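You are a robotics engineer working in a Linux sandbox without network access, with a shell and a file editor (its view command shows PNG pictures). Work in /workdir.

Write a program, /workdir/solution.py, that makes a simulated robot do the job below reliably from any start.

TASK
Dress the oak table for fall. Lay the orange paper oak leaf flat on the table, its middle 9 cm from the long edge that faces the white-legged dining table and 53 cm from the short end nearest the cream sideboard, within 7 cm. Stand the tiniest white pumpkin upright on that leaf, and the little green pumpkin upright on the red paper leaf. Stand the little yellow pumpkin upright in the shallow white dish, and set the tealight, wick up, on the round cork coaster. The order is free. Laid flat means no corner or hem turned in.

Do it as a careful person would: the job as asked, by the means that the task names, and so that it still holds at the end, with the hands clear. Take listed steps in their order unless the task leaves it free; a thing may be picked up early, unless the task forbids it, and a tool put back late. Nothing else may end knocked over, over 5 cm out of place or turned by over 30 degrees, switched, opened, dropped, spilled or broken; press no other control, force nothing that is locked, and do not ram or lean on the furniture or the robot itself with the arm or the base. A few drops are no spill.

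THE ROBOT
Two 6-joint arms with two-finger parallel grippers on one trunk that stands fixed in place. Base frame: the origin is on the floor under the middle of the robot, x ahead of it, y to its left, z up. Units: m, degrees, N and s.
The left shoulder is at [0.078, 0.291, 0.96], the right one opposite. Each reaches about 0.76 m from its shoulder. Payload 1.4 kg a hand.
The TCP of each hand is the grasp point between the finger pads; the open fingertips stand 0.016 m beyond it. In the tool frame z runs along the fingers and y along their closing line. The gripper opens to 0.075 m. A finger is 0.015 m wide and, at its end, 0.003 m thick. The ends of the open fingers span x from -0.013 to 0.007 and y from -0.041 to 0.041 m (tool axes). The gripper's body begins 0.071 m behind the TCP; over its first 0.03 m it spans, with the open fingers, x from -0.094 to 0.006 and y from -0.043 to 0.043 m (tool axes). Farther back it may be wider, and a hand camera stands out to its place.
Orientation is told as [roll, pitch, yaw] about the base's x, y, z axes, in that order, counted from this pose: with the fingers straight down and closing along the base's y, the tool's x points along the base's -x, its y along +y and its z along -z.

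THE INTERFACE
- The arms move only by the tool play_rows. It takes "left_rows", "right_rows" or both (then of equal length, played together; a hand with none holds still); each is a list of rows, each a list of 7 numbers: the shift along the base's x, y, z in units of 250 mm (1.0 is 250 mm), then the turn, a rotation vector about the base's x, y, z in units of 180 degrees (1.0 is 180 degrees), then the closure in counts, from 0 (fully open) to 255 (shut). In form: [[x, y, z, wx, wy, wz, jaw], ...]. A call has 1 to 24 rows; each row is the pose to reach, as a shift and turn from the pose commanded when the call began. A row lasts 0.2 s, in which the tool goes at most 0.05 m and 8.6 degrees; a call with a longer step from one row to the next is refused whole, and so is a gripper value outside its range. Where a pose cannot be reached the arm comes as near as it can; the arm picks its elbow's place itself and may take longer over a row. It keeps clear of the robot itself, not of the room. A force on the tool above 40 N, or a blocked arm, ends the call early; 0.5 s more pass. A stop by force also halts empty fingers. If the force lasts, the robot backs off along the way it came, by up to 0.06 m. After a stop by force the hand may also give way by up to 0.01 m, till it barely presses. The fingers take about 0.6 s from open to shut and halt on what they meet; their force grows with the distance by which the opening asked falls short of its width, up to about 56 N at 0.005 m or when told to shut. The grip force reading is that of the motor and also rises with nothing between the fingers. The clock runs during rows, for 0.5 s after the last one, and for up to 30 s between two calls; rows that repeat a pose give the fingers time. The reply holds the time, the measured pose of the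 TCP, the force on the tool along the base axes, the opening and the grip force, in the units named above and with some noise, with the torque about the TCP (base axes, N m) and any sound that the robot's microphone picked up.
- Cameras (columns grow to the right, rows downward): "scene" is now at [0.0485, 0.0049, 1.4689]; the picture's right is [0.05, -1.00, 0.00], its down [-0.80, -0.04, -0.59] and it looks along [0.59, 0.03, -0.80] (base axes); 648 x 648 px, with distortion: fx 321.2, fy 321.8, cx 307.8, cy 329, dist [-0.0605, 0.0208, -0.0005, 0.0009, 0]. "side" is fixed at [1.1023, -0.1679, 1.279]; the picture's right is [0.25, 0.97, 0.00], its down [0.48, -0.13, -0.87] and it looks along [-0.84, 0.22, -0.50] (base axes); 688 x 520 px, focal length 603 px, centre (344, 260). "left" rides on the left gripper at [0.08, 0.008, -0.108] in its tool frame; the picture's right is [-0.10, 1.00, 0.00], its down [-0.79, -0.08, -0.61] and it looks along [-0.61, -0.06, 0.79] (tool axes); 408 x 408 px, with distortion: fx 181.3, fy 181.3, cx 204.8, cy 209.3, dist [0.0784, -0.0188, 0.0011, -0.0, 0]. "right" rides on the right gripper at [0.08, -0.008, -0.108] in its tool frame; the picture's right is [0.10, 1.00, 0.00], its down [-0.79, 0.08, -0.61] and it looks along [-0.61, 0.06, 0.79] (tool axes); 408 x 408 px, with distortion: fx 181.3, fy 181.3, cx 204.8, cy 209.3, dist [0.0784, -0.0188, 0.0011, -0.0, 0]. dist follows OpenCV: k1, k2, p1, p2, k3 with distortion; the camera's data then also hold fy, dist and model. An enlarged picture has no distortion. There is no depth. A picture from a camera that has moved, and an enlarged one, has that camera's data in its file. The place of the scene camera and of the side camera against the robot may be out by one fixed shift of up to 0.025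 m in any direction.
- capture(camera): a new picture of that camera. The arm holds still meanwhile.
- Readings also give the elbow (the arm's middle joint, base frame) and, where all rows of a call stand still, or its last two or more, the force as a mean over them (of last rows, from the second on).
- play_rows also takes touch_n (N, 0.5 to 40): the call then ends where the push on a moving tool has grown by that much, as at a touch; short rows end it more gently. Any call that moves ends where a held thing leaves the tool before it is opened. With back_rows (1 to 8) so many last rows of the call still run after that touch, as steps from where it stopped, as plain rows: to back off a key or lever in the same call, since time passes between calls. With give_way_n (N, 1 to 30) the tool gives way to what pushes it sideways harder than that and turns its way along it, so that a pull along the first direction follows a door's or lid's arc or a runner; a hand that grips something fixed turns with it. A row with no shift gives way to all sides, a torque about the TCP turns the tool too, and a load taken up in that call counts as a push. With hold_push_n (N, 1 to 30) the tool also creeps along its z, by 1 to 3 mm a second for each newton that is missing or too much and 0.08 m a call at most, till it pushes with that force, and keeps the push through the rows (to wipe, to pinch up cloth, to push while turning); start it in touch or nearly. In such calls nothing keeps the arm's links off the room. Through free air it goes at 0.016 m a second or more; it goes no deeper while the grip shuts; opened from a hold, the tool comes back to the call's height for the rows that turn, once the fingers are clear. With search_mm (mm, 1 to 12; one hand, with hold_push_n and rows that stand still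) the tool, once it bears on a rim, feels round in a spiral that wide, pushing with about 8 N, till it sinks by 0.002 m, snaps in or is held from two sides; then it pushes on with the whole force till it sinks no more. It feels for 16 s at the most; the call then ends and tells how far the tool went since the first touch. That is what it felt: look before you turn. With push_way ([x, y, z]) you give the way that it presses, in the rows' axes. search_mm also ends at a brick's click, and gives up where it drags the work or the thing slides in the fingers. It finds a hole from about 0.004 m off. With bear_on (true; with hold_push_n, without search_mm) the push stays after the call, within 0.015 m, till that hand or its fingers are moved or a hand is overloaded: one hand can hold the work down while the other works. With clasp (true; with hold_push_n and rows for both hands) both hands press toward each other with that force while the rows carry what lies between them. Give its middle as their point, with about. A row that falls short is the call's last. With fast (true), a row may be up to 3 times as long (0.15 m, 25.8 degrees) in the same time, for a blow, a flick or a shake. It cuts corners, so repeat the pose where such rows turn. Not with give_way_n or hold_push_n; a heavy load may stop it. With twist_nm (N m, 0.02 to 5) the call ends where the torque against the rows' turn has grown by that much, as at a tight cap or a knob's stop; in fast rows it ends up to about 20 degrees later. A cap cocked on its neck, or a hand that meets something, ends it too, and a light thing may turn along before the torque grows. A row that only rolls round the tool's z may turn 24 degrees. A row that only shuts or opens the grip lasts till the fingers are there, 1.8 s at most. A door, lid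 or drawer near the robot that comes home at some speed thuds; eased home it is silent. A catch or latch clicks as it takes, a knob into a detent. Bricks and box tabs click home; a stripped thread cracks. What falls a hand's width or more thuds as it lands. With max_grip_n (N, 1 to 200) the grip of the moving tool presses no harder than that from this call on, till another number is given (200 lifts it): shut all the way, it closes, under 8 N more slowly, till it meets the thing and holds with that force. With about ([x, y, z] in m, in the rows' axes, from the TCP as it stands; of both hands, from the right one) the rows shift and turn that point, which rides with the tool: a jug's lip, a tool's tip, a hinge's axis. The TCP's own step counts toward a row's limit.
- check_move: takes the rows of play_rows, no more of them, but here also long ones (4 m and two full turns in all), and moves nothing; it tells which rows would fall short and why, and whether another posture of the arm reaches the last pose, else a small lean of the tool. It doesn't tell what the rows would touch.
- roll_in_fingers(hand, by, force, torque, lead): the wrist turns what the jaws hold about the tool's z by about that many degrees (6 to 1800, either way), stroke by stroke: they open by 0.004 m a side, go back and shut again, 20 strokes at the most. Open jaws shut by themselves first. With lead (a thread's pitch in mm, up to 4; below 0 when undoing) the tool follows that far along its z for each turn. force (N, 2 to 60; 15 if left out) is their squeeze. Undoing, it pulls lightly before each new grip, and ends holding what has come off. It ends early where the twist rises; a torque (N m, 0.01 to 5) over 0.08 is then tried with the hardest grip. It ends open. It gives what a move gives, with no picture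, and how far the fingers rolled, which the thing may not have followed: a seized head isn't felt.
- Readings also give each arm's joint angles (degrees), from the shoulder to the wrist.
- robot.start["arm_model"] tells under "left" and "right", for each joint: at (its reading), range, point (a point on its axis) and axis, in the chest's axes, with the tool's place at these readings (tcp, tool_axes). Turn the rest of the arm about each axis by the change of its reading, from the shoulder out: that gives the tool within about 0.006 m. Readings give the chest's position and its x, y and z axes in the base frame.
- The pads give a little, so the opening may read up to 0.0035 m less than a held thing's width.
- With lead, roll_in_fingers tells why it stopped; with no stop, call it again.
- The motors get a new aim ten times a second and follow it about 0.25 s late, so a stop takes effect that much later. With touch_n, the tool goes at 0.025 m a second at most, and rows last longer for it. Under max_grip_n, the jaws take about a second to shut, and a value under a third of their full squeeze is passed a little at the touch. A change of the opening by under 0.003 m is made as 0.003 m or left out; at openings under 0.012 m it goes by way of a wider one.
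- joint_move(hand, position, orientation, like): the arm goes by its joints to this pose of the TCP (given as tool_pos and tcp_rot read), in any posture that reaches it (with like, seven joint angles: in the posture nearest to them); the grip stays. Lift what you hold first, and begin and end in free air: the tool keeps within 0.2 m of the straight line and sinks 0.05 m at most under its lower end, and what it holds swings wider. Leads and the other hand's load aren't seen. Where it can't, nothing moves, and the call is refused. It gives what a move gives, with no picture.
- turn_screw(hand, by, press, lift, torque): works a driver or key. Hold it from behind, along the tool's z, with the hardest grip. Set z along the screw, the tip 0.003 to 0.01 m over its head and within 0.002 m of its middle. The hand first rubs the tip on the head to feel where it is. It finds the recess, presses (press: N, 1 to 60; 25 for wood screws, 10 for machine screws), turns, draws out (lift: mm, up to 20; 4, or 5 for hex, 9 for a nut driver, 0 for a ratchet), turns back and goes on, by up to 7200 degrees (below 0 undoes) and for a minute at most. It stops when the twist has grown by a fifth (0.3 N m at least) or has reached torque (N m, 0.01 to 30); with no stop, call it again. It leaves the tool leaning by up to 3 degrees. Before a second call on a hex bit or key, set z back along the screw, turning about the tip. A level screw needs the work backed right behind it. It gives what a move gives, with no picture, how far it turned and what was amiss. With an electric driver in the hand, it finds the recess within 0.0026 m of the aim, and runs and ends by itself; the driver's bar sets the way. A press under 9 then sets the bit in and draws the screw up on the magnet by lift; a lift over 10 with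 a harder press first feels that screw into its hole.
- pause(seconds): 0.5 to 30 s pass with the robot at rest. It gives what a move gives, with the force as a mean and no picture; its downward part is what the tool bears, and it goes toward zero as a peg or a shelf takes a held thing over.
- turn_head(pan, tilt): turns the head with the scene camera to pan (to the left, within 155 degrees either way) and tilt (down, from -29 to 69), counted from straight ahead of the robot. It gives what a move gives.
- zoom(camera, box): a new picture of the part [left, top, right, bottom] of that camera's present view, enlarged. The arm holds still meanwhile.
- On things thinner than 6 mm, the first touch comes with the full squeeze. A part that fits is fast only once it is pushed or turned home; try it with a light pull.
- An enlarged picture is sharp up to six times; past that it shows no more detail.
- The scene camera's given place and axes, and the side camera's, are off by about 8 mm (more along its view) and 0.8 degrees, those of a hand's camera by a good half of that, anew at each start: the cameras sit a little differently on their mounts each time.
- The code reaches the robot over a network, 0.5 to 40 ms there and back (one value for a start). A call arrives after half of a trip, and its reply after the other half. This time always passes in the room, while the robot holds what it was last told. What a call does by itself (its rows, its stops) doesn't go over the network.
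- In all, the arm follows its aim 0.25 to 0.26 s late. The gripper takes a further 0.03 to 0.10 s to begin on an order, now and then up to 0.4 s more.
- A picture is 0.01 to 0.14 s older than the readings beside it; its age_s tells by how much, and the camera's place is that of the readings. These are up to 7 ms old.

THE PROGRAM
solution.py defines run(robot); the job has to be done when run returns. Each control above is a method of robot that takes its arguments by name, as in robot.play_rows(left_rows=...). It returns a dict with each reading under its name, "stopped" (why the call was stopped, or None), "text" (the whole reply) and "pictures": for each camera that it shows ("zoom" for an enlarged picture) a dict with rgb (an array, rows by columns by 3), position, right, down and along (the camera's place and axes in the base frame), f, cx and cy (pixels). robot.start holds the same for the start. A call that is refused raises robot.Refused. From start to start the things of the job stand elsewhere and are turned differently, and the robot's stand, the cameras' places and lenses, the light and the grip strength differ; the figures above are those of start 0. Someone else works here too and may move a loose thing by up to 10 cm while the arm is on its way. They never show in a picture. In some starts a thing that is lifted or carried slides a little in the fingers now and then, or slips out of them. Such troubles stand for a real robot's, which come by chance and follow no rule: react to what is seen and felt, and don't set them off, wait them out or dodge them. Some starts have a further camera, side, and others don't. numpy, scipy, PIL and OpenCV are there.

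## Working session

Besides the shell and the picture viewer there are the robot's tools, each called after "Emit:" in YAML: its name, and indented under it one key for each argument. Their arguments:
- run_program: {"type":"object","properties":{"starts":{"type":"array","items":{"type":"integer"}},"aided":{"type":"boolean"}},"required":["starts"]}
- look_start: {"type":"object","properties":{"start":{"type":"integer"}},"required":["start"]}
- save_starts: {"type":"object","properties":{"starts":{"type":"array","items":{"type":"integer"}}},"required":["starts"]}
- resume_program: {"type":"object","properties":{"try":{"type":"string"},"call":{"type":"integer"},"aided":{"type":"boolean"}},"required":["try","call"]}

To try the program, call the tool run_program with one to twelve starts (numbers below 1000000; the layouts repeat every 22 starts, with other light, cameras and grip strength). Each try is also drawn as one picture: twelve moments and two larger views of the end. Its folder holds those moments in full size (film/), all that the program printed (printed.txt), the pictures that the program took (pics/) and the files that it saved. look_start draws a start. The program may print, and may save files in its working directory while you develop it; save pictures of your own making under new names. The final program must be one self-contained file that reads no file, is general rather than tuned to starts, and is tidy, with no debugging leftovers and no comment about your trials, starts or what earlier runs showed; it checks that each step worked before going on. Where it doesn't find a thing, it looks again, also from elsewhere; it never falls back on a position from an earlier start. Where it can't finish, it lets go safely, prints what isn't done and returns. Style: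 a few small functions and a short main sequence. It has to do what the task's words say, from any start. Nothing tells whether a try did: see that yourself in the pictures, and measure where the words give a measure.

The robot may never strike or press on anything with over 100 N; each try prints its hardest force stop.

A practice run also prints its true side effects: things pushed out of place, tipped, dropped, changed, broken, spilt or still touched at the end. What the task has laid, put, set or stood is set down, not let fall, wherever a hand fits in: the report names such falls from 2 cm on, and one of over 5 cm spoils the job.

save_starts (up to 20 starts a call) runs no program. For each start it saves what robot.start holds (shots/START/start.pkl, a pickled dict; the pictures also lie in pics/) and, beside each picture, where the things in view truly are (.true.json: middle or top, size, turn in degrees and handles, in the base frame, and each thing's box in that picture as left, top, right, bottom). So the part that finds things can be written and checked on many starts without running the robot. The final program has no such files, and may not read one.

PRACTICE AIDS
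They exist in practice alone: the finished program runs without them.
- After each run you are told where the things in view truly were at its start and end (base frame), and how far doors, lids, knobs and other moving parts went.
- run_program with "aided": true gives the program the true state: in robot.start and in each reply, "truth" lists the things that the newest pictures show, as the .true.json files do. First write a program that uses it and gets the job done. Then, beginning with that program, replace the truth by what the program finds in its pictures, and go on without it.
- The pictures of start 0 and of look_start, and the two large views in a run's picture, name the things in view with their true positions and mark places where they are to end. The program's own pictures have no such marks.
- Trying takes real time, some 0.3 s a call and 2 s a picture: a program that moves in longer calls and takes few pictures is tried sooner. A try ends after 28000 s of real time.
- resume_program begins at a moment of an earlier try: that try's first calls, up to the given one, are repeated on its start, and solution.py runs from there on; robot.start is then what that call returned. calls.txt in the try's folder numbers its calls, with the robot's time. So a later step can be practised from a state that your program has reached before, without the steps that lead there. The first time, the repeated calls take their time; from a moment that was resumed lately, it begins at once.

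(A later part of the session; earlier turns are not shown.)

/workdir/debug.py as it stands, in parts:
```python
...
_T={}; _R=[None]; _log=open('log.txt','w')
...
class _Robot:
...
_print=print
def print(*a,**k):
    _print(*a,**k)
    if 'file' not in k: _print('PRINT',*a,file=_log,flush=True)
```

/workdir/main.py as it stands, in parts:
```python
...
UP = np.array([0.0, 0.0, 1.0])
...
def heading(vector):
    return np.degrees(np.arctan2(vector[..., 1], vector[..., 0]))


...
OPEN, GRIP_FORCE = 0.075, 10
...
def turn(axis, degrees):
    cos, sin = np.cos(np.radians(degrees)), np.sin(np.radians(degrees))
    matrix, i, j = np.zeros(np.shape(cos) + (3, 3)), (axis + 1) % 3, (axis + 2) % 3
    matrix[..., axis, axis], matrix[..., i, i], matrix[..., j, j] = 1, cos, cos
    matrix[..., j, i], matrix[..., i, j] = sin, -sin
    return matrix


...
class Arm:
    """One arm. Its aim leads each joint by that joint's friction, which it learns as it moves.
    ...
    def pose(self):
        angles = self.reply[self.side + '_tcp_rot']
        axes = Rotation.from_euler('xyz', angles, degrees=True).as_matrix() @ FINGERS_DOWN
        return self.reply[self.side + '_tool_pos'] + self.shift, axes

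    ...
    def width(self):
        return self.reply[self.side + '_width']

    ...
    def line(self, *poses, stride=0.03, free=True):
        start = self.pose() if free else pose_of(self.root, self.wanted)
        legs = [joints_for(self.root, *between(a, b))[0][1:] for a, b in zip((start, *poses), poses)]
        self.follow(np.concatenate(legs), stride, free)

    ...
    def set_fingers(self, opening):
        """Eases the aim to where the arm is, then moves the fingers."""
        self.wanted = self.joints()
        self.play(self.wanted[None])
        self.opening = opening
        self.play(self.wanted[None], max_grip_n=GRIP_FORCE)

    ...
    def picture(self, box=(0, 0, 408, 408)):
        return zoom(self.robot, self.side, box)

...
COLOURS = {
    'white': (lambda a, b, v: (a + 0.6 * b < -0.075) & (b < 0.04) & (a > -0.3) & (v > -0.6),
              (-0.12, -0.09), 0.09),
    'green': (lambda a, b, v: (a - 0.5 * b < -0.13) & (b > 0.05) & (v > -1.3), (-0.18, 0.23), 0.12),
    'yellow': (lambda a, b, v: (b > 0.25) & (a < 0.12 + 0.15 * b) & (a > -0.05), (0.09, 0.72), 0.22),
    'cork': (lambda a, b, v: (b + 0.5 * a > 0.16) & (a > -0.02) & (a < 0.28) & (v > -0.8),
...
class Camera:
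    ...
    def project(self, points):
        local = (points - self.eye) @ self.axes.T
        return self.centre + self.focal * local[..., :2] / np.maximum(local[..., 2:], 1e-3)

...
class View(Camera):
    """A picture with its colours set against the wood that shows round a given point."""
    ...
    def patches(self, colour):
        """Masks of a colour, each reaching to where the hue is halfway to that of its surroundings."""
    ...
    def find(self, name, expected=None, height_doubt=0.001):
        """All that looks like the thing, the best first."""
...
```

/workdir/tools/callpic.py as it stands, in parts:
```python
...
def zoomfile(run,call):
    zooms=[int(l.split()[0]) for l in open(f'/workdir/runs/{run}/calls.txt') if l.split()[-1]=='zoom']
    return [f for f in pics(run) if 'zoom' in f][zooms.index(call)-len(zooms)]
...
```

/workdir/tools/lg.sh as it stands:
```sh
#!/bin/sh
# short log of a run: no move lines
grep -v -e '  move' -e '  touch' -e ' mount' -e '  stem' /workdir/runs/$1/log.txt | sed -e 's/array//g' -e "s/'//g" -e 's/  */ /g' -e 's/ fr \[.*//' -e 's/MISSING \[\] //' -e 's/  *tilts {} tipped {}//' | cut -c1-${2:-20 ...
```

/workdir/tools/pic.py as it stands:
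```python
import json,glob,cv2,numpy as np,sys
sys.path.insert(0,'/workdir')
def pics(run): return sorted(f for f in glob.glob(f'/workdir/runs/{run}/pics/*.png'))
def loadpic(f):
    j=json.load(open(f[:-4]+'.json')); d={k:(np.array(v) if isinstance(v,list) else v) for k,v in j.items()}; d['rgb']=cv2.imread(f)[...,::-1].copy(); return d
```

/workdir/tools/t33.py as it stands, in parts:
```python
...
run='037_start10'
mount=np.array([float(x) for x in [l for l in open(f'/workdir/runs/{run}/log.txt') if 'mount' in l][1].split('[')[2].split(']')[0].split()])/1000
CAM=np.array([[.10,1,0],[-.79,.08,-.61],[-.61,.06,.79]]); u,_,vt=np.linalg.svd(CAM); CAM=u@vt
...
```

View /workdir/runs/038_start7/film.png

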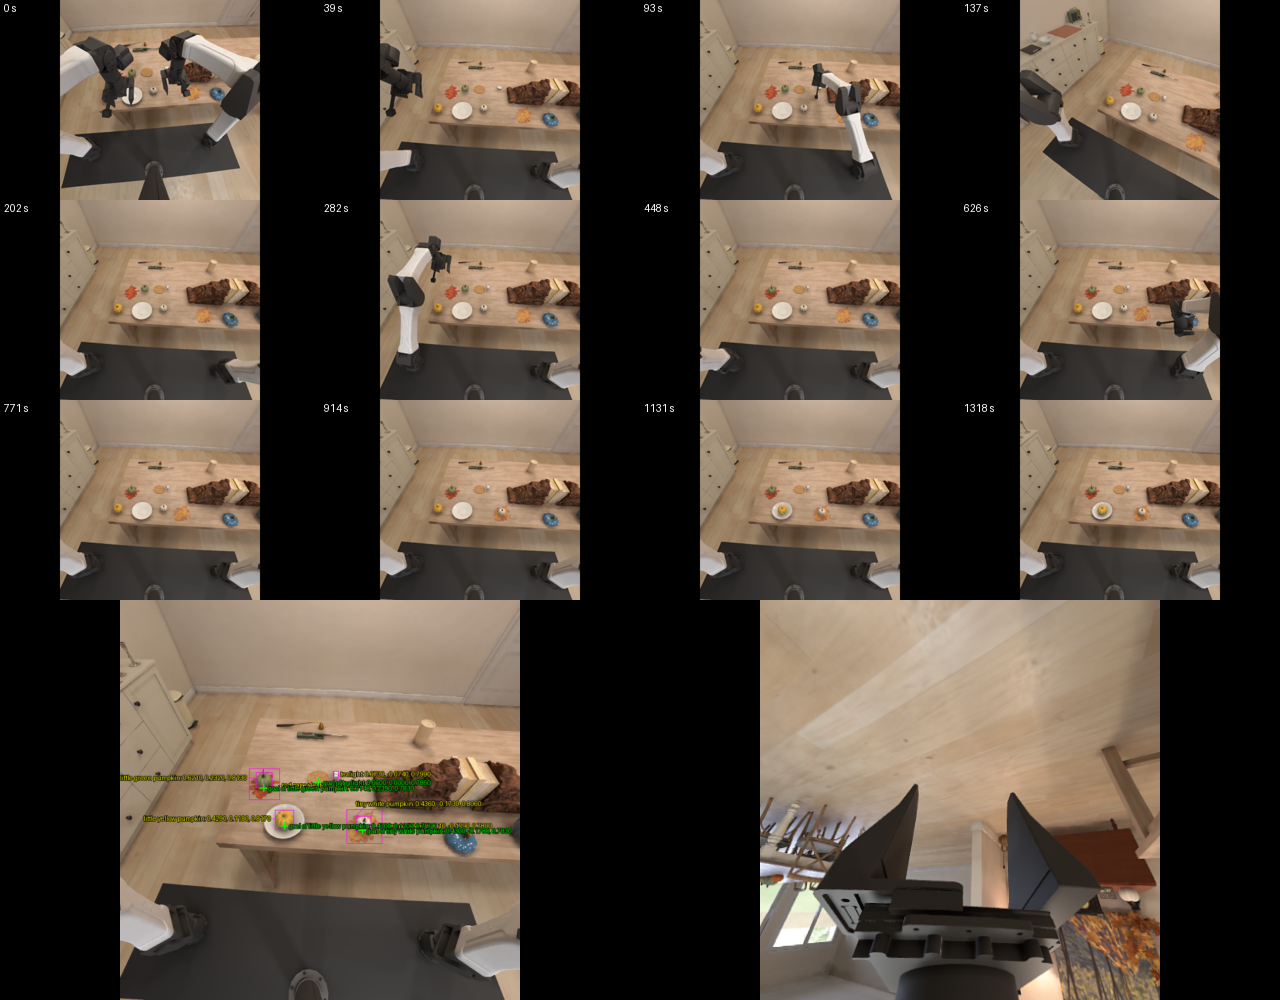

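```bash
cd /workdir && cat > tools/slips.py <<'EOF'
import glob,re
n=0;tot={}
for f in sorted(glob.glob('/workdir/runs/*/log.txt')):
    L=open(f).read().split('\n'); step=None; n+=1
    for i,l in enumerate(L):
        if 'STEP' in l:
            step=l
        if 'STOPPED' in l and 'left the tool' in l or 'slipped out' in l:
            nxt=next((x for x in L[i:] if 'survey' in x),'')
            m=re.search(r"tilts (\{.*?\})",nxt)
            z=[x for x in L[:i] if ' move' in x][-1]
            print(f.split('/')[-2], re.sub(r'.*STEP ','',step or '')[:60],'|',l[10:40],'|',m and m[1], z[:30])
print(n)
EOF
python3 tools/slips.py; sed -n 1,200p runs/038_start7/log.txt | grep -n -A12 'fingers 0 w 37.4'
```

```text
012_start10 carry green pumpkin left room 24 tilt 20 roll 0 from [558.2  | 43 stopped in row 5 (left hand | {} [40 68s]    move z 808.8 err [
014_start12 carry white pumpkin left room 24 tilt 30 roll 0 from [591.7  | 149 stopped in row 7 (left han | {'whi': 56} [148 231s]    move z 834.6 err
016_start12 carry yellow pumpkin left room 16 tilt 20 roll 0 from [408.5 | 180 stopped in row 5 (left han | {} [177 255s]    move z 808.9 err
023_start50 carry yellow pumpkin left room 16 tilt 20 roll 0 from [444.7 | 254 stopped in row 5 (left han | {} [251 401s]    move z 813.5 err
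023_start62 carry yellow pumpkin left room 16 tilt 25 roll 0 from [422.2 | 219 stopped in row 5 (left han | {} [216 339s]    move z 818.9 err
023_start7 carry yellow pumpkin left room 16 tilt 25 roll 0 from [420.3 | 177 stopped in row 5 (left han | {} [174 261s]    move z 809.4 err
035_start10 carry green pumpkin left room 24 tilt 20 roll 0 from [552.4  | 143 stopped in row 8 (left han | {} [142 248s]    move z 841.8 err
038_start15 carry yellow pumpkin left room 15 tilt 20 roll 0 from [480.5 | 196 stopped in row 5 (left han | {} [193 323s]    move z 810.2 err
038_start15 carry yellow pumpkin left room 15 tilt 20 roll 0 from [480.5 | 197 stopped in row 1 (left han | {} [193 323s]    move z 810.2 err
038_start7 carry tealight right room 23 tilt 44 roll 0 from [ 683.1 -16 | 70 stopped in row 12 (right ha | {'tea': 90} [69 104s]    move z 835.1 err 
83
35:[68 102s]   fingers 0 w 37.4 7.7 fr [0.14, 0.9, 0.47, 0.45, 0.23, 0.21]
36-[69 104s]    move z 835.1 err [-2.3  0.1 -3.8] dq [0.08, -0.12, 0.88, -0.25, -0.05, 0.03] F [-3.5, -1.6, -2.9] w 37.4
37-  STOPPED 70 stopped in row 12 (right hand): the held thing left the tool; the commanded pose is now th
38-PRINT Trouble: the right arm stopped in row 12 (right hand): the held thing left the tool; the commanded pose is now the measured one
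39-[72 110s]   fingers 0.075 w 74.6 0.0 fr [0.14, 0.87, 0.62, 0.53, 0.23, 0.21]
40-[76 128s]    move z 1062.0 err [-1.  -0.1  2.1] dq [-0.18, -0.09, -0.33, 0.01, 0.12, -0.26] F [-2.3, -3.6, 4.2] w 74.6
41-[90 142s]   stem white [  0.   0. 100.] 0
42-[91 142s]   stem green [  0.   0. 100.] 0
43-[92 142s]   stem yellow [  0.   0. 100.] 0
44-[92 142s] survey shift -13.0 [12.  6. -4.] [ 3.  8. -5.] yel[5. 5.] gre[6. 8.] dis[8. 7.] coa[ 6. 10.] red[7. 6.] oak[10. 11.] whi[9. 8.] MISSING ['tealight'] off {'tea': 9000, 'gre': 118, 'oak': 179, 'whi': 309, 'yel': 180} tilts {'tea': 90} tipped {}
45-[95 157s]    move z 926.7 err [ 1.3  0.4 -3.2] dq [-0.01, -0.16, 1.18, -1.21, 0.04, 0.16] F [8.6, 2.0, 1.4] w 74.6
46-[99 171s]    move z 1060.5 err [ 0.4 -0.3  0.6] dq [0.07, -0.14, 0.02, -0.09, 0.03, 0.15] F [1.4, -1.1, -0.1] w 74.6
47-[100 172s] STEP carry tealight right room 10 tilt 48 roll 0 from [670.6 -47.4 795.2] to [666.    9.9 786. ]
```

```bash
cd /workdir && tools/lg.sh 038_start46 230 | head -50; tools/lg.sh 038_start15 230 | grep -A14 'STEP carry yellow' | head -50; tools/lg.sh 038_start72 200 | grep -e STEP -e Trouble -e 'spot green'
```

```text
[32 33s] survey shift -3.0 [0. 0. 0.] [0. 0. 0.] yel[-4. 7.] gre[-7. 8.] whi[-6. 11.] tea[-11. 11.] dis[-4. 10.] coa oak[-7. 13.] red[-6. 6.] off {tea: 174, gre: 117, oak: 176, whi: 320, yel: 175}
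[38 51s] spot dish (([-0.2, -4.2, -0.6]), dz 0.1, vs true, ([-5., 6.]))
[46 79s] spot dish (([ 2.6, -12.6, 5.4]), dz 6.2, vs true, ([-2., -3.]))
[53 82s] survey shift -3.0 [0. 4. 1.] [-3. 13. -5.] yel[-4. 7.] gre[-7. 8.] whi[-6. 11.] tea[-11. 12.] dis[-4. 10.] coa[-8. 10.] oak[-7. 13.] red[-6. 6.] off {tea: 174, gre: 117, oak: 176, whi: 320, yel: 175}
[53 82s] STEP carry tealight right room 13 tilt 48 roll 0 from [ 680. -110.4 794.9] to [645.7 56.6 786. ]
[57 93s] spot tealight (([ 8.5, 2. , -10.4]), dz -10.6, vs true, ([-3., 13.]))
[60 95s] spot tealight None
PRINT Trouble: the tealight is not where it was thought to be
[71 111s] survey shift -3.0 [0. 4. 1.] [-11. 11. 5.] yel[-4. 7.] gre[-7. 8.] whi[-6. 11.] tea[-11. 11.] dis[-4. 10.] coa[-8. 10.] oak[-7. 13.] red[-6. 6.] off {tea: 157, gre: 117, oak: 176, whi: 320, yel: 175}
[71 111s] STEP push tealight right room 5 tilt 68 roll 90 from [770.2 -86.6 807.3] to [729.6 24.6 779.6]
[76 126s] spot tealight (([1.2, 1.4, 0.6]), dz 0.2, vs true, ([-10., 12.]))
[79 127s] spot tealight (([-0.6, 2.4, 0.1]), dz -0.3, vs true, ([-12., 13.]))
[94 160s] survey shift -3.0 [0. 4. 1.] [-12. 7. 4.] yel[-4. 7.] gre[-7. 8.] whi[-6. 11.] tea[-10. 10.] dis[-4. 10.] coa[-8. 10.] oak[-7. 13.] red[-6. 6.] off {tea: 88, gre: 117, oak: 176, whi: 320, yel: 175}
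[94 160s] STEP carry green pumpkin left room 24 tilt 30 roll 0 from [632.6 183.5 807.1] to [608.8 296.4 780. ]
[97 176s] spot green pumpkin (([ 5.4, -5.9, -5.4]), dz -6.9, vs true, ([-2., 2.]))
[99 178s] spot green pumpkin (([ 1.7, -2.1, 0.8]), dz -0.7, vs true, ([-6., 6.]))
[101 179s] spot green pumpkin (([ 1.4, -0.5, -0.9]), dz -2.4, vs true, ([-6., 8.]))
[104 183s] fingers 0 w 63.1 9.6
[113 193s] felt True z 804.7
[115 195s] fingers 0.075 w 74.9 0.0
[126 209s] survey shift -3.0 [-8. 13. 6.] [-12. 7. 4.] yel[-4. 7.] gre[-6. 8.] whi[-6. 11.] tea[-10. 10.] dis[-4. 10.] coa[-8. 10.] oak[-7. 13.] red[-13. 4.] off {tea: 88, gre: 15, oak: 176, whi: 320, yel: 175}
[126 209s] STEP push tealight left room 5 tilt 68 roll -90 from [743.5 47.7 810.7] to [684.2 -56.2 780. ]
[130 224s] spot tealight (([ 3.6, 4.3, -4.2]), dz -4.2, vs true, ([-7., 14.]))
[133 226s] spot tealight (([ 1.8, -1.9, 0.9]), dz 0.9, vs true, ([-9., 8.]))
[148 258s] survey shift -3.0 [-14. 10. 9.] [-12. 7. 4.] yel[-4. 7.] gre[-6. 8.] whi[-6. 11.] tea[-11. 10.] dis[-4. 10.] coa[-9. 10.] oak[-7. 13.] red[-13. 4.] off {tea: 88, gre: 15, oak: 176, whi: 320, yel: 175}
[148 258s] STEP carry tealight right room 11 tilt 48 roll 0 from [682.1 -57.9 795.3] to [643.4 19.3 786. ]
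[152 270s] spot tealight (([-0.5, -2.9, -0.3]), dz -0.2, vs true, ([-11., 7.]))
[155 272s] spot tealight (([3.3, 0.6, 1.5]), dz 1.6, vs true, ([-7., 11.]))
[161 280s] felt True z 795.3
[164 284s] fingers 0 w 36.9 13.1
[173 296s] felt True z 801.7
[175 299s] fingers 0.06 w 59.7 0.1
[186 315s] survey shift -3.0 [-14. 10. 9.] [-14. 9. 3.] yel[-4. 7.] gre[-6. 8.] whi[-6. 11.] tea[-10. 11.] dis[-4. 10.] coa[-9. 11.] oak[-7. 13.] red[-13. 4.] off {tea: 2, gre: 15, oak: 176, whi: 320, yel: 175}
[186 315s] STEP slide oak leaf right room 24 tilt 20 roll 0 from [ 408.4 -263.8 794. ] to [ 413.1 -110.4 780. ]
[195 332s] felt True z 797.7
[199 341s] fingers 0.075 w 74.9 0.0
[209 354s] survey shift -3.0 [-14. 10. 9.] [-14. 9. 3.] yel[-4. 7.] gre[-6. 8.] whi[-6. 11.] tea[-10. 11.] dis[-4. 10.] coa[-9. 11.] oak[-6. 10.] red[-13. 4.] off {tea: 2, gre: 15, oak: 13, whi: 154, yel: 175}
[209 354s] STEP carry white pumpkin right room 24 tilt 20 roll 0 from [475.3 26.9 803. ] to [ 424.7 -115.8 780. ]
[212 378s] spot white pumpkin (([-11.4, -2. , 5.7]), dz 4.6, vs true, ([-18., 9.]))
[214 379s] spot white pumpkin (([-1.9, 0.7, 1.6]), dz 0.5, vs true, ([-8., 11.]))
[216 380s] spot white pumpkin (([0.3, 0.3, 0.6]), dz -0.6, vs true, ([-6., 11.]))
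[219 385s] fingers 0 w 52.8 8.2
[229 396s] felt True z 799.8
[231 397s] fingers 0.075 w 74.9 0.0
[242 412s] survey shift -3.0 [-14. 10. 9.] [-1. 10. -5.] yel[-4. 7.] gre[-6. 8.] whi[-6. 12.] tea[-10. 11.] dis[-4. 10.] coa[-9. 11.] oak[-6. 10.] red[-13. 5.] off {tea: 2, gre: 15, oak: 13, whi: 5, yel: 174}
[242 412s] STEP carry yellow pumpkin left room 16 tilt 25 roll 0 from [378.6 348.5 811.4] to [425.6 180. 786. ]
[245 432s] spot yellow pumpkin (([-16.5, 1.3, 5.1]), dz 6.7, vs true, ([-21., 8.]))
[247 434s] spot yellow pumpkin (([-0.8, -0.8, 1.5]), dz 3.1, vs true, ([-5., 6.]))
[249 434s] spot yellow pumpkin (([ 0.1, -0.7, 0. ]), dz 1.6, vs true, ([-4., 6.]))
[252 438s] fingers 0 w 65.7 8.5
[185 302s] STEP carry yellow pumpkin left room 15 tilt 20 roll 0 from [480.5 330.1 810.6] to [503.6 169.4 786. ]
[188 319s] spot yellow pumpkin (([-2.1, 1.2, 1.2]), dz 1.7, vs true, ([20., -4.]))
[190 320s] spot yellow pumpkin (([-0.8, 3.3, -0.3]), dz 0.1, vs true, ([22., -1.]))
[192 321s] spot yellow pumpkin (([-0.5, 0.2, -0.6]), dz -0.1, vs true, ([22., -4.]))
[195 325s] fingers 0 w 68.0 8.8
 STOPPED 196 stopped in row 5 (left hand): the held thing left the tool; the commanded pose is now the 
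PRINT Trouble: the left arm stopped in row 5 (left hand): the held thing left the tool; the commanded pose is now the measured one
 STOPPED 197 stopped in row 1 (left hand): the held thing left the tool; the commanded pose is now the 
PRINT Trouble: the left arm stopped in row 1 (left hand): the held thing left the tool; the commanded pose is now the measured one
[206 333s] survey shift 9.0 [28. -1. -4.] [22. -2. 1.] gre[23. -4.] whi[24. 2.] tea[22. 0.] dis[24. -1.] coa[24. -0.] yel[23. -5.] oak[20. 1.] red[15. -8.] off {tea: 28, gre: 10, oak: 12, whi: 3, yel: 156}
[206 333s] STEP carry yellow pumpkin left room 15 tilt 20 roll 0 from [469.6 322.4 810.1] to [503.6 169.4 786. ]
[208 346s] spot yellow pumpkin (([ 1.2, -2.6, 1. ]), dz 1.0, vs true, ([24., -8.]))
[210 348s] spot yellow pumpkin (([-0.5, 0.7, -0.5]), dz -0.5, vs true, ([22., -5.]))
[212 349s] spot yellow pumpkin (([-1.9, 2.6, 0.5]), dz 0.5, vs true, ([21., -3.]))
[215 352s] fingers 0 w 65.6 9.4
[218 356s] spot dish (([ 1.1, -8. , -1.1]), dz 0.4, vs true, ([25., -9.]))
[224 361s] felt True z 818.0
[226 363s] fingers 0.075 w 75.0 0.0
[239 379s] survey shift 9.0 [29. -2. -5.] [22. -2. 1.] yel[24. -1.] gre[23. -4.] whi[24. 2.] dis[24. -0.] coa[24. -0.] oak[21. 1.] tea[22. 0.] red[15. -8.] off {tea: 28, gre: 10, oak: 12, whi: 4, yel: 6}
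PRINT The table is dressed.
real 532.9462130069733
[54 88s] STEP carry tealight right room 18 tilt 46 roll 0 from [ 544.1 -180.7 795.2] to [656.6 0.4 786. ]
[91 147s] STEP carry green pumpkin left room 24 tilt 35 roll 0 from [640.7 111.5 807.1] to [615.2 237.4 780. ]
[94 160s] spot green pumpkin (([51.4, -6.2, -3.3]), dz -4.6, vs true, ([-4., 3.]))
PRINT Trouble: the green pumpkin is not where it was thought to be
[105 175s] STEP carry green pumpkin left room 24 tilt 48 roll 0 from [730.4 92.6 806.4] to [615.2 237.4 780. ]
[108 188s] spot green pumpkin (([46.2, -8.4, -2.9]), dz -4.1, vs true, ([ 44., -10.]))
PRINT Trouble: the green pumpkin is not where it was thought to be
[119 203s] STEP carry green pumpkin left room 10 tilt 56 roll 30 from [731.2 94. 806.1] to [615.2 237.4 780. ]
[122 216s] spot green pumpkin (([-1.8, 1.1, 0.6]), dz -0.5, vs true, ([-4., -0.]))
[124 217s] spot green pumpkin (([-1.3, -3.8, 0.8]), dz -0.3, vs true, ([-3., -5.]))
[126 219s] spot green pumpkin (([ 1.9, -2. , -1.4]), dz -2.5, vs true, ([-0., -3.]))
[152 252s] STEP slide oak leaf right room 24 tilt 20 roll 0 from [ 409.1 -320.4 794. ] to [ 413.5 -169.4 780. ]
[178 291s] STEP carry white pumpkin right room 24 tilt 20 roll 0 from [511.8 -41.2 802.7] to [ 429.4 -184.3 780. ]
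[211 347s] STEP carry yellow pumpkin left room 16 tilt 20 roll 0 from [450.7 253.5 811.4] to [430. 122.5 786. ]
```

```bash
cd /workdir && cat tools/callpic.py tools/t32.py; ls runs/038_start7/pics | sed -n 1,60p | tr '\n' ' '; sed -n 76,106p runs/038_start7/calls.txt | cut -c1-140; ls tools *.py
```

```text
"""callpic.py run:call ... -> montage of the zoom pictures taken at those calls"""
from pic import *; from mont import mont
def zoomfile(run,call):
    zooms=[int(l.split()[0]) for l in open(f'/workdir/runs/{run}/calls.txt') if l.split()[-1]=='zoom']
    return [f for f in pics(run) if 'zoom' in f][zooms.index(call)-len(zooms)]
if __name__=='__main__':
    A=[a.split(':') for a in sys.argv[1:]]
    mont([zoomfile(r,int(c)) for r,c in A],min(4,len(A)),300,'/workdir/view/a.png',[r+':'+c for r,c in A])
from callpic import *
run=sys.argv[1]
fs=[zoomfile(run,int(c)) for c in sys.argv[2:]]
ims=[cv2.resize(cv2.imread(f),(420,420)) for f in fs]
cv2.imwrite('/workdir/view/a.png',np.vstack([np.hstack(ims[i:i+3]) for i in range(0,len(ims),3)]))
000_left.json 000_left.png 000_right.json 000_right.png 000_scene.json 000_scene.png 000_side.json 000_side.png 005_zoom.json 005_zoom.png 009_zoom.json 009_zoom.png 012_zoom.json 012_zoom.png 017_zoom.json 017_zoom.png 020_zoom.json 020_zoom.png 024_zoom.json 024_zoom.png 026_zoom.json 026_zoom.png 028_zoom.json 028_zoom.png 029_zoom.json 029_zoom.png 032_zoom.json 032_zoom.png 034_zoom.json 034_zoom.png 035_zoom.json 035_zoom.png 036_zoom.json 036_zoom.png 037_zoom.json 037_zoom.png 041_zoom.json 041_zoom.png 051_zoom.json 051_zoom.png 059_zoom.json 059_zoom.png 061_zoom.json 061_zoom.png 063_zoom.json 063_zoom.png 064_zoom.json 064_zoom.png 065_zoom.json 065_zoom.png 069_zoom.json 069_zoom.png 070_zoom.json 070_zoom.png 073_zoom.json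 073_zoom.png 074_zoom.json 074_zoom.png 098_zoom.json 098_zoom.png 76 128.0 s play_rows
77 128.8 s joint_move
78 129.8 s turn_head
79 129.8 s zoom
80 131.8 s turn_head
81 131.8 s zoom
82 134.2 s turn_head
83 134.2 s zoom
84 136.9 s turn_head
85 136.9 s zoom
86 139.6 s turn_head
87 139.6 s zoom
88 142.3 s turn_head
89 142.3 s zoom
90 142.4 s zoom
91 142.7 s zoom
92 143.0 s zoom
93 148.7 s play_rows
94 154.0 s play_rows
95 157.0 s play_rows
96 157.0 s zoom
97 162.4 s play_rows
98 167.7 s play_rows
99 171.0 s play_rows
100 171.7 s joint_move
101 177.6 s play_rows
102 182.9 s play_rows
103 184.4 s play_rows
104 184.4 s zoom
105 184.4 s zoom
106 185.7 s play_rows
debug.py
exp_drag.py
exp_look.py
exp_push.py
exp_rake.py
exp_sag.py
exp_tip.py
main.py
old1.py
old3.py
old4.py
old5.py
old7.py
solution.py

tools:
__pycache__
callpic.py
col.py
col2.py
data.py
dev.py
e1.py
e2.py
ed.py
k.py
kin.py
lay.py
lg.sh
look1.py
look2.py
look3.py
masks.py
mont.py
off.py
off2.py
off3.py
off4.py
old2.py
pic.py
refs.pkl
res.py
resurvey.py
show.py
slips.py
summ.py
t1.py
t10.py
t11.py
t12.py
t13.py
t14.py
t15.py
t16.py
t17.py
t18.py
t2.py
t20.py
t21.py
t22.py
t23.py
t24.py
t25.py
t26.py
t27.py
t3.py
t30.py
t31.py
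t32.py
t33.py
t34.py
t35.py
t4.py
t5.py
t6.py
t7.py
t8.py
t9.py
vis.py
```

```bash
cd /workdir/tools && python3 t32.py 038_start7 81 96 105 57 60 79
```

```text
(no output)
```

View /workdir/view/a.png

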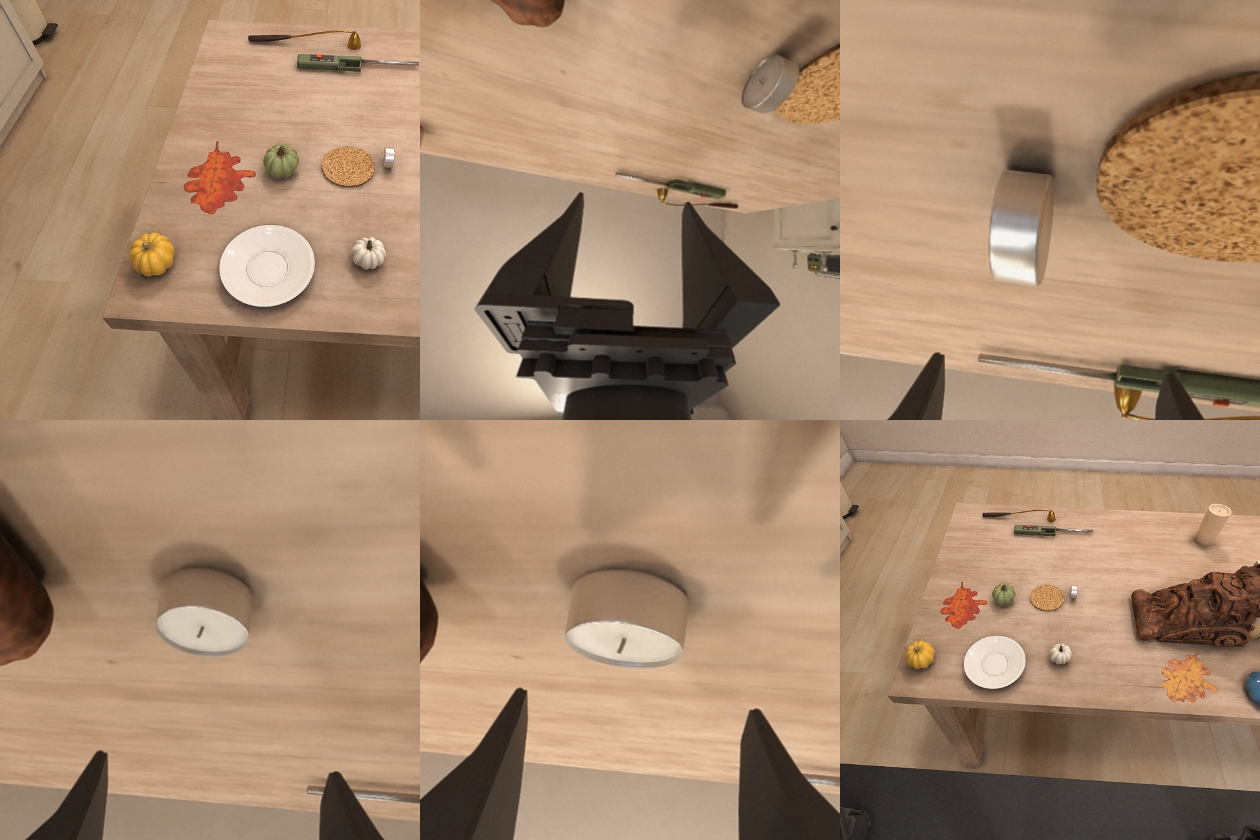

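```bash
cd /workdir && cat exp_push.py | head -40; sed -n 64,73p runs/038_start7/calls.txt; sed -n 192,199p runs/038_start15/calls.txt; grep -n -B3 -A3 'STOPPED' runs/038_start15/log.txt | cut -c1-200
```

```text
class _Done(Exception): pass
def push(scene, step, tries):
    arm=step.arm
    close_in(scene, step, (HOVER, 0.04), tries)
    def look(tag):
        tcp,axes=arm.pose(); tip=tcp+axes@[.007,-.018,.016]
        arm.close_up(tip,90); t=_T['tealight'][0]+[off[0],off[1],0]
        _p('EXP',tag,'tip',tip*1000,'tea',t*1000,'tea in tool',((t+.008*UP-tip)@axes)*1000,'past plan',round(16-1000*step.hold.point[2]),'swing',round(heading(axes[:,2])-heading(t-arm.root),1),'elbow',arm.reply['right_joint angles'],'F',arm.reply['right_wrist_force'])
    off=scene.place('tealight')-_T['tealight'][0]
    low=lambda p:(p[0]-.01*UP,p[1])
    arm.line(low(landing(*step.start)),stride=.005,free=False); look('land')
    arm.line(low(step.start),stride=.005,free=False); look('start')
    for k,p in enumerate([*zip(*between(step.start,step.end,9))][1:]):
        arm.line(low(p),stride=.005,free=False); look(k)
        if k in (1,4): _R[0].zoom(camera='scene',box=[250.,220.,430.,400.])
    raise _Done
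_run2=run
def run(robot):
    try: _run2(robot)
    except _Done: pass
64 97.8 s play_rows
65 98.6 s play_rows
66 99.4 s play_rows
67 100.1 s play_rows
68 102.4 s play_rows
69 104.0 s play_rows
70 107.9 s play_rows
71 108.6 s play_rows
72 109.7 s play_rows
73 115.1 s play_rows
192 321.4 s zoom
193 322.7 s play_rows
194 323.4 s play_rows
195 324.6 s play_rows
196 327.5 s play_rows
197 327.9 s play_rows
198 328.9 s turn_head
199 329.0 s zoom
126-[192 321s]   spot yellow pumpkin (array([-0.5,  0.2, -0.6]), 'dz -0.1', 'vs true', array([22., -4.]))
127-[193 323s]    move z 810.2 err [ 0.4  1.8 -0.4] dq [0.26, 0.15, -0.11, -0.03, -0.04, 0.11] F [-4.6, -1.4, 1.6] w 74.6
128-[195 325s]   fingers 0 w 68.0 8.8 fr [0.32, 0.48, 0.44, 0.4, 0.4, 0.36]
129:  STOPPED 196 stopped in row 5 (left hand): the held thing left the tool; the commanded pose is now the 
130-PRINT Trouble: the left arm stopped in row 5 (left hand): the held thing left the tool; the commanded pose is now the measured one
131:  STOPPED 197 stopped in row 1 (left hand): the held thing left the tool; the commanded pose is now the 
132-PRINT Trouble: the left arm stopped in row 1 (left hand): the held thing left the tool; the commanded pose is now the measured one
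133-[204 333s]   stem white [  0.   0. 100.] 0
134-[205 333s]   stem green [ -7.  -1. 100.] 4
```

```bash
cd /workdir && cat > exp_slip.py <<'EOF'

def run(robot):
    global GRIP_FORCE
    R=_R[0]=_Robot(robot); side,name,GRIP_FORCE,wait=_CASE
    arm=Arm(R,side); arm.opening=arm.width()
    def say(tag):
        arm.picture(); t=_T.get(name)
        _print(tag,'t',round(R.t,1),'tcp',arm.pose()[0]*1000,'w',round(arm.width()*1000,1),'F',arm.reply[side+'_grip_force'],'true',t and (t[0]*1000,t[1]))
    say('before'); arm.set_fingers(0); say('shut')
    tcp,axes=arm.pose()
    try:
        for k in range(1,9):
            arm.line((tcp+0.005*k*UP,axes),stride=0.01); say(k)
        for k in range(1,5):
            arm.line((tcp+0.04*UP+[0,0.03*k*(1 if side=='right' else -1),0],axes),stride=0.02); say(k)
    except Trouble as t:
        _print(t); say('after')
EOF
(cat main.py debug.py; echo "_CASE=('left','yellow pumpkin',10,0)"; cat exp_slip.py) > solution.py
```

```text
(no output)
```

Emit:
resume_program:
  try: "038_start15"
  call: 193
  aided: true

```text
start 15: the program ran to its end; ended at 332 s after 20 calls; force stops 0; side effects: gourd is still touched; picture: runs/039_start15/film.png
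truly, at the start (base frame, m): paper oak leaf middle [0.475, -0.299, 0.78], its own corners [[0.559, -0.343, 0.78], [0.454, -0.233, 0.78], [0.41, -0.3, 0.78], [0.498, -0.361, 0.78]], 100% lying open; table edge near the pumpkin candle top [0.47, -0.12, 0.78], turned -180.0 degrees; tiny white pumpkin middle [0.655, 0.168, 0.806], turned -59.0 degrees; tealight middle [0.661, -0.108, 0.788], turned 143.0 degrees; coaster top [0.71, 0.05, 0.786], turned -180.0 degrees; little green pumpkin middle [0.761, 0.162, 0.813], turned 138.0 degrees; red paper leaf middle [0.665, 0.29, 0.78], its own corners [[0.758, 0.31, 0.78], [0.606, 0.325, 0.78], [0.618, 0.246, 0.78], [0.722, 0.257, 0.78]], 100% lying open; little yellow pumpkin middle [0.461, 0.335, 0.811], turned -107.0 degrees; candle dish top [0.48, 0.17, 0.786], turned -180.0 degrees; white candle dish middle [0.48, 0.17, 0.79], turned -180.0 degrees
truly, at the end (base frame, m): paper oak leaf middle [0.482, -0.132, 0.78], its own corners [[0.566, -0.176, 0.78], [0.461, -0.067, 0.78], [0.418, -0.134, 0.78], [0.505, -0.194, 0.78]], 100% lying open; table edge near the pumpkin candle top [0.47, -0.12, 0.78], turned -180.0 degrees; tiny white pumpkin middle [0.478, -0.13, 0.806], turned -95.0 degrees; tealight middle [0.687, 0.036, 0.794], turned 150.0 degrees; coaster top [0.71, 0.05, 0.786], turned 180.0 degrees; little green pumpkin middle [0.67, 0.286, 0.813], turned 129.0 degrees; red paper leaf middle [0.669, 0.294, 0.78], its own corners [[0.761, 0.315, 0.78], [0.609, 0.328, 0.78], [0.623, 0.249, 0.78], [0.726, 0.261, 0.78]], 100% lying open; little yellow pumpkin middle [0.459, 0.337, 0.811], turned -107.0 degrees; candle dish top [0.48, 0.17, 0.786], turned -180.0 degrees; white candle dish middle [0.48,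 0.17, 0.79], turned -180.0 degrees; coaster middle [0.71, 0.05, 0.783], turned 180.0 degrees
before t 0 tcp [453.4 333.  814.1] w 74.6 F 0.1 true (array([461., 335., 811.]), 0)
shut t 324.6 tcp [454.9 333.3 814.6] w 67.7 F 10.8 true (array([461., 333., 811.]), 0)
1 t 325.5 tcp [454.3 332.4 817. ] w 67.7 F 11.1 true (array([460., 332., 812.]), 1)
2 t 326.2 tcp [455.1 333.5 821.3] w 67.7 F 10.8 true (array([461., 332., 817.]), 1)
3 t 327.0 tcp [455.7 332.5 828.7] w 67.7 F 10.6 true (array([462., 332., 824.]), 0)
4 t 327.8 tcp [454.2 333.1 833. ] w 67.7 F 11.0 true (array([460., 332., 828.]), 1)
5 t 328.5 tcp [455.2 332.8 838.2] w 67.7 F 11.1 true (array([461., 332., 834.]), 0)
6 t 329.3 tcp [453.5 333.1 842.8] w 67.7 F 11.0 true (array([460., 332., 838.]), 0)
7 t 330.4 tcp [455.4 333.1 849.4] w 67.5 F 0.0 true (array([459., 337., 811.]), 0)
the left arm stopped in row 1 (left hand): the held thing left the tool; the commanded pose is now the measured one
after t 331.5 tcp [456.5 333.1 854.4] w 50.8 F 0.0 true (array([459., 337., 811.]), 0)
```

```bash
cd /workdir
./build.sh; cat tools/ed.py tools/resurvey.py tools/pic.py tools/off.py tools/off3.py
```

```text
s=open('/workdir/main.py').read()
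def rep(a,b,count=1):
    global s
    assert s.count(a)==count,(s.count(a),a[:80])
    s=s.replace(a,b)
def block(start,end,new):
    global s
    i=s.index(start); j=s.index(end,i+1) if end else len(s)
    s=s[:i]+new+s[j:]
def save(): open('/workdir/main.py','w').write(s)
"""replay a survey from the saved pictures: survey(run, call of its last zoom, shift)"""
from callpic import *
import main as M
np.set_printoptions(precision=3,suppress=True,linewidth=200)
class Fake:
    def __init__(s,run,first):
        s.calls=[(int(l.split()[0]),l.split()[-1]) for l in open(f'/workdir/runs/{run}/calls.txt')]; s.run=run
        s.z=[c for c,k in s.calls if k=='zoom' and c>=first]; s.start={'head pan, tilt':[0,54]}
    def turn_head(s,**k): pass
    def zoom(s,**k): s.last=zoomfile(s.run,s.z.pop(0)); return {'pictures':{'zoom':loadpic(s.last)}}
def survey(run,first,shift):
    r=Fake(run,first); h=M.Head(r); h.shift=np.array(shift)/1000; h.pan=float(M.heading(loadpic(zoomfile(run,r.z[0]))['along'])); return h.survey(),h
def overlay(run,call,h,sc,at,half=.09,scale=6):
    f=zoomfile(run,call); v=M.Camera(loadpic(f),h.shift); im=cv2.imread(f); c=v.project(at).astype(int); n=int(half*v.focal/np.linalg.norm(at-v.eye))
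    crop=cv2.resize(im[c[1]-n:c[1]+n,c[0]-n:c[0]+n],None,fx=scale,fy=scale,interpolation=cv2.INTER_CUBIC)
    for p in sc.clutter[sc.clutter[:,2]<.79]: cv2.circle(crop,tuple(((v.project(p)-c+n+.5)*scale).astype(int)),2,(0,255,0),-1)
    return cv2.resize(crop,(600,600))
def heights(sc,at,half=.09):
    im=np.zeros((600,600,3),np.uint8); px=lambda p:(int(300-(p[1]-at[1])*300/half),int(300-(p[0]-at[0])*300/half)); top={}
    for p in sc.clutter:
        k=px(p); top[k]=max(top.get(k,0),p[2]-.78)
    for k,z in top.items(): cv2.putText(im,str(int(z*100+.6)),(k[0]-5,k[1]+5),0,.4,(255,255,255))
    cv2.circle(im,px(at),int(.0185*300/half),(0,255,0),1); return im
if __name__=='__main__':
    run,first=sys.argv[1],int(sys.argv[2]); sc,h=survey(run,first,eval(sys.argv[3])); at=sc.place('tealight'); print(at)
    cv2.imwrite('/workdir/view/a.png',np.hstack([overlay(run,first,h,sc,at),heights(sc,at)]))
import json,glob,cv2,numpy as np,sys
sys.path.insert(0,'/workdir')
def pics(run): return sorted(f for f in glob.glob(f'/workdir/runs/{run}/pics/*.png'))
def loadpic(f):
    j=json.load(open(f[:-4]+'.json')); d={k:(np.array(v) if isinstance(v,list) else v) for k,v in j.items()}; d['rgb']=cv2.imread(f)[...,::-1].copy(); return d
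"""offline planner test: true layouts + clutter from a saved picture"""
import sys,time,pickle,glob,json; sys.path.insert(0,'/workdir')
import main as M, numpy as np
from data import *
np.set_printoptions(precision=3,suppress=True,linewidth=200)
LONG={'yellow':'yellow pumpkin','green':'green pumpkin','white':'white pumpkin','tealight':'tealight','dish':'dish','coaster':'coaster','oak':'oak leaf','red':'red leaf'}
A=load()
FakeArm=M.namedtuple('FakeArm','side root'); ARMS=[FakeArm(*x) for x in M.ROOTS.items()]
def seen(s):
    from t5 import calibrated
    _,x=calibrated(s,A[s]['D'][2]); pan=M.heading(np.array(A[s]['D'][1]['pic']['along']))
    T=truths(s,A[s]['D'][1]['truth']); around=M.turn(2,pan)@[0.55,0,M.TABLE]
    v=M.View(A[s]['D'][2]['pic'],x[3:],around); P={n:v.find(n)[0].place for n in M.KINDS if v.find(n)}
    d=np.median([M.flat(T[k]-P[n]) for k,n in LONG.items() if n in P],0)
    w=M.View(A[s]['D'][1]['pic'],x[3:],around); c,ax=M.table_frame(w,np.array([*P.values()]))
    return M.Scene({n:p+d for n,p in P.items()},{},c+d,ax,M.clutter_in(w,c,ax,P)+d,ARMS),T
def layout(s,ref):
    T=truths(s)
    for f in glob.glob(f'/workdir/shots/{s+22}/pics/*.true.json'):
        for t in json.load(open(f))['things']:
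            if t['name'] in NAMES and NAMES[t['name']] not in T: T[NAMES[t['name']]]=np.array(t.get('centre',t.get('top')))
    right=M.unit(M.flat(T['oak']-T['goal'])); yaw=round((M.heading(right)+90)/45)*45; ax=(M.turn(2,yaw)*[1,-1,1]).T[:2]
    c=T['goal']-np.array([.09,.53])@ax
    loc=(ref.clutter-ref.corner)@ref.axes.T
    return M.Scene({n:np.r_[T[k][:2],M.TABLE+M.KINDS[n].level] for k,n in LONG.items()},{},c,ax,c+loc@ax+(ref.clutter[:,2:]-M.TABLE)*M.UP,ARMS)
def reach_to(p): return [np.linalg.norm(M.flat(p-s),axis=-1) for s in M.ROOTS.values()]
def gaps_to_things(sc,n,p): return min(np.linalg.norm(M.flat(p-q))-M.KINDS[n].radius-M.KINDS[o].radius for o,q in sc.places.items() if o!=n)
def describe(st):
    def a(p): 
        z=p[1][:,2]; return f"y{M.heading(z)-M.heading(p[0]-st.arm.root):.0f}"
    z=st.start[1][:,2]; t=np.degrees(np.arccos(-z[2])); roll=np.degrees(np.arctan2(st.start[1][2,1],-st.start[1][2,0]))
    return f"{st.name[:3]}{'~' if st.action is M.slide else '>' if st.action is M.push else ''} {st.arm.side[0]} r{st.room*1000:.0f} t{t:.0f}"+(f" ro{roll:.0f}" if abs(roll)>1 else '')+f" {a(st.start)}>{a(st.end or st.start)}"
def play(sc):
    out=[]
    for _ in range(14):
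        st=M.next_step(sc,M.Counter())
        if st is None: break
        lift=''
        if st.action is M.carry:
            w=M.route(st.arm.root,st.name,st.hold,st.start,st.end,sc.obstacles(but=st.name)); l=round((w[0][0]-st.start[0])[2]*100); lift=f' L{l}' if l>4 else ''
        sc=sc.changed(st.name,st.goal+M.KINDS[st.name].level*M.UP); off=sc.off_base(st.name)*1000
        out.append(describe(st)+lift+(f' o{off:.0f}' if off>1 else ''))
    return out,sc.open_jobs()
if __name__=='__main__':
    refs={s:seen(s) for s in A}
    import cv2; from mont import mont
    ims=[]
    for s,(sc,T) in refs.items():
        print(s,len(sc.places),(sc.place('leaf spot')-T['goal'])*1000,len(sc.clutter))
        im=np.zeros((300,560,3),np.uint8); loc=(sc.clutter-sc.corner)@sc.axes.T
        for (u,v),z in zip(loc,sc.clutter[:,2]): cv2.circle(im,(int(v*500),299-int(u*500)),2,(80,int((z-.78)*1200),255),-1)
        for n,p in sc.places.items(): u,v=(p-sc.corner)@sc.axes.T; cv2.circle(im,(int(v*500),299-int(u*500)),int(M.KINDS[n].radius*500),(0,255,0),1)
        ims.append(im)
    cv2.imwrite('/workdir/view/a.png',np.vstack([np.hstack(ims[i:i+2]) for i in range(0,8,2)]))
    pickle.dump({s:r[0]._replace(arms=None) for s,r in refs.items()},open('/workdir/tools/refs.pkl','wb'))
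"""offline: things moved at random by up to 10 cm"""
from off import *
refs=pickle.load(open('/workdir/tools/refs.pkl','rb'))
import multiprocessing as mp
def one(k):
    rng=np.random.default_rng(k); s=k%22
    sc=layout(s,refs[{10:10,14:36,11:36,17:36}.get(s,43)])
    for _ in range(200):
        n=rng.choice(M.SOLIDS); p=sc.place(n)+M.turn(2,rng.uniform(0,360))@[rng.uniform(.05,.1),0,0]
        uv=(p-sc.corner)@sc.axes.T
        if uv.min()>.05 and gaps_to_things(sc,n,p)>0 and sc.obstacles(but=n).query(p)[0]>M.KINDS[n].radius and min(reach_to(p))>FAR: break
    else: return None
    t=time.time(); sc=sc.changed(n,p); out,left=play(sc)
    return f"{k} s{s} {n[:3]} reach {min(reach_to(p)):.3f} {time.time()-t:.0f}s "+' | '.join(o for o in out if o[:3]==n[:3])+(' LEFT '+str(left) if left else '')
FAR=float(sys.argv[1])
with mp.Pool() as P:
    for r in P.imap(one,range(int(sys.argv[2]),int(sys.argv[3]))):
        if r: print(r,flush=True)
```

```bash
cd /workdir/tools && cat > t40.py <<'EOF'
from callpic import *
import main as M
ims=[]
for run in ('038_start4','038_start50','038_start62'):
    L=[l for l in open(f'/workdir/runs/{run}/log.txt') if 'survey' in l]
    last=int(L[2].split()[0][1:]); 
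    calls=[(int(l.split()[0]),l.split()[-1]) for l in open(f'/workdir/runs/{run}/calls.txt')]
    first=max(c for c,k in calls if k=='joint_move' and c<last)
    zs=[c for c,k in calls if k=='zoom' and first<c<=last]
    sh=float(L[2].split('shift')[1].split()[0])/1000
    for z in zs[:2]:
        p=loadpic(zoomfile(run,z)); pan=M.heading(p['along'])
        v=M.View(p,np.array([0,0,sh]),M.turn(2,pan)@[.55,0,.78])
        co=v.find('coaster'); print(run,z,'coaster',[(round(q,2),x.round(3)) for q,x in co[:2]],'tea',[(round(q,2),x.round(3)) for q,x in v.find('tealight')[:4]])
        c=v.project(co[0].place).astype(int); n=int(.075*v.focal/.9)
        sl=np.s_[c[1]-n:c[1]+n,c[0]-n:c[0]+n]
        im=p['rgb'][...,::-1][sl]; m=np.uint8(sum(v.patches('white'))>0)[sl]*255
        a,b,vv=v.tone.transpose(2,0,1); r=np.uint8(M.COLOURS['white'][0](a,b,vv))[sl]*255
        t=v.project(co[0].place+[0,0,.02]).astype(int); print('   tone',np.median(v.tone[sl][r>0],0) if r.any() else None, r.sum()//255)
        ims.append(np.hstack([cv2.resize(x,(300,300),interpolation=cv2.INTER_NEAREST) for x in (im,np.dstack([m,r,r]))]))
cv2.imwrite('/workdir/view/a.png',np.vstack([np.hstack(ims[i:i+2]) for i in range(0,len(ims),2)]))
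EOF
python3 t40.py
```

```text
038_start4 84 coaster [(np.float64(1.0), array([0.702, 0.005, 0.783])), (np.float64(0.71), array([ 0.462, -0.333,  0.786]))] tea [(np.float64(0.25), array([ 0.247, -0.388,  0.797])), (np.float64(0.21), array([0.839, 0.71 , 0.797])), (np.float64(0.17), array([ 0.611, -0.61 ,  0.797])), (np.float64(0.17), array([ 0.638, -0.631,  0.797]))]
   tone [-0.16426086 -0.0872159   0.27880502] 418
038_start4 86 coaster [(np.float64(1.0), array([0.701, 0.005, 0.784]))] tea [(np.float64(0.42), array([1.007, 0.069, 0.797])), (np.float64(0.38), array([0.991, 0.059, 0.797])), (np.float64(0.29), array([ 0.587, -0.027,  0.797])), (np.float64(0.17), array([1.295, 0.859, 0.797]))]
   tone [-0.17428732 -0.09590292  0.31236887] 999
038_start50 103 coaster [(np.float64(0.92), array([0.677, 0.002, 0.783])), (np.float64(0.92), array([0.677, 0.002, 0.783]))] tea [(np.float64(0.5), array([ 0.248, -0.38 ,  0.797])), (np.float64(0.38), array([0.982, 0.071, 0.797])), (np.float64(0.29), array([ 0.309, -0.42 ,  0.797])), (np.float64(0.25), array([ 0.229, -0.381,  0.797]))]
   tone [-0.19214249 -0.1669147   0.34283304] 277
038_start50 105 coaster [(np.float64(0.96), array([0.677, 0.002, 0.783])), (np.float64(0.96), array([0.677, 0.002, 0.783]))] tea [(np.float64(0.42), array([0.984, 0.068, 0.797])), (np.float64(0.42), array([ 0.549, -0.045,  0.798])), (np.float64(0.29), array([0.979, 0.069, 0.797])), (np.float64(0.21), array([0.986, 0.089, 0.797]))]
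   tone [-0.19470763 -0.17426085  0.36372066] 656
038_start62 85 coaster [(np.float64(1.0), array([0.65 , 0.011, 0.783]))] tea [(np.float64(1.0), array([0.653, 0.019, 0.796])), (np.float64(0.42), array([ 0.285, -0.437,  0.797])), (np.float64(0.38), array([ 0.499, -0.016,  0.797])), (np.float64(0.33), array([0.808, 0.707, 0.797]))]
   tone [-0.15148759 -0.13827062  0.36808014] 210
038_start62 87 coaster [(np.float64(1.0), array([0.65 , 0.012, 0.783])), (np.float64(0.67), array([ 0.409, -0.328,  0.786]))] tea [(np.float64(0.67), array([0.654, 0.019, 0.797])), (np.float64(0.46), array([ 0.479, -0.015,  0.797])), (np.float64(0.21), array([ 0.566, -0.616,  0.797])), (np.float64(0.17), array([0.029, 0.555, 0.797]))]
   tone [-0.13571262 -0.13029289  0.35572338] 89
```

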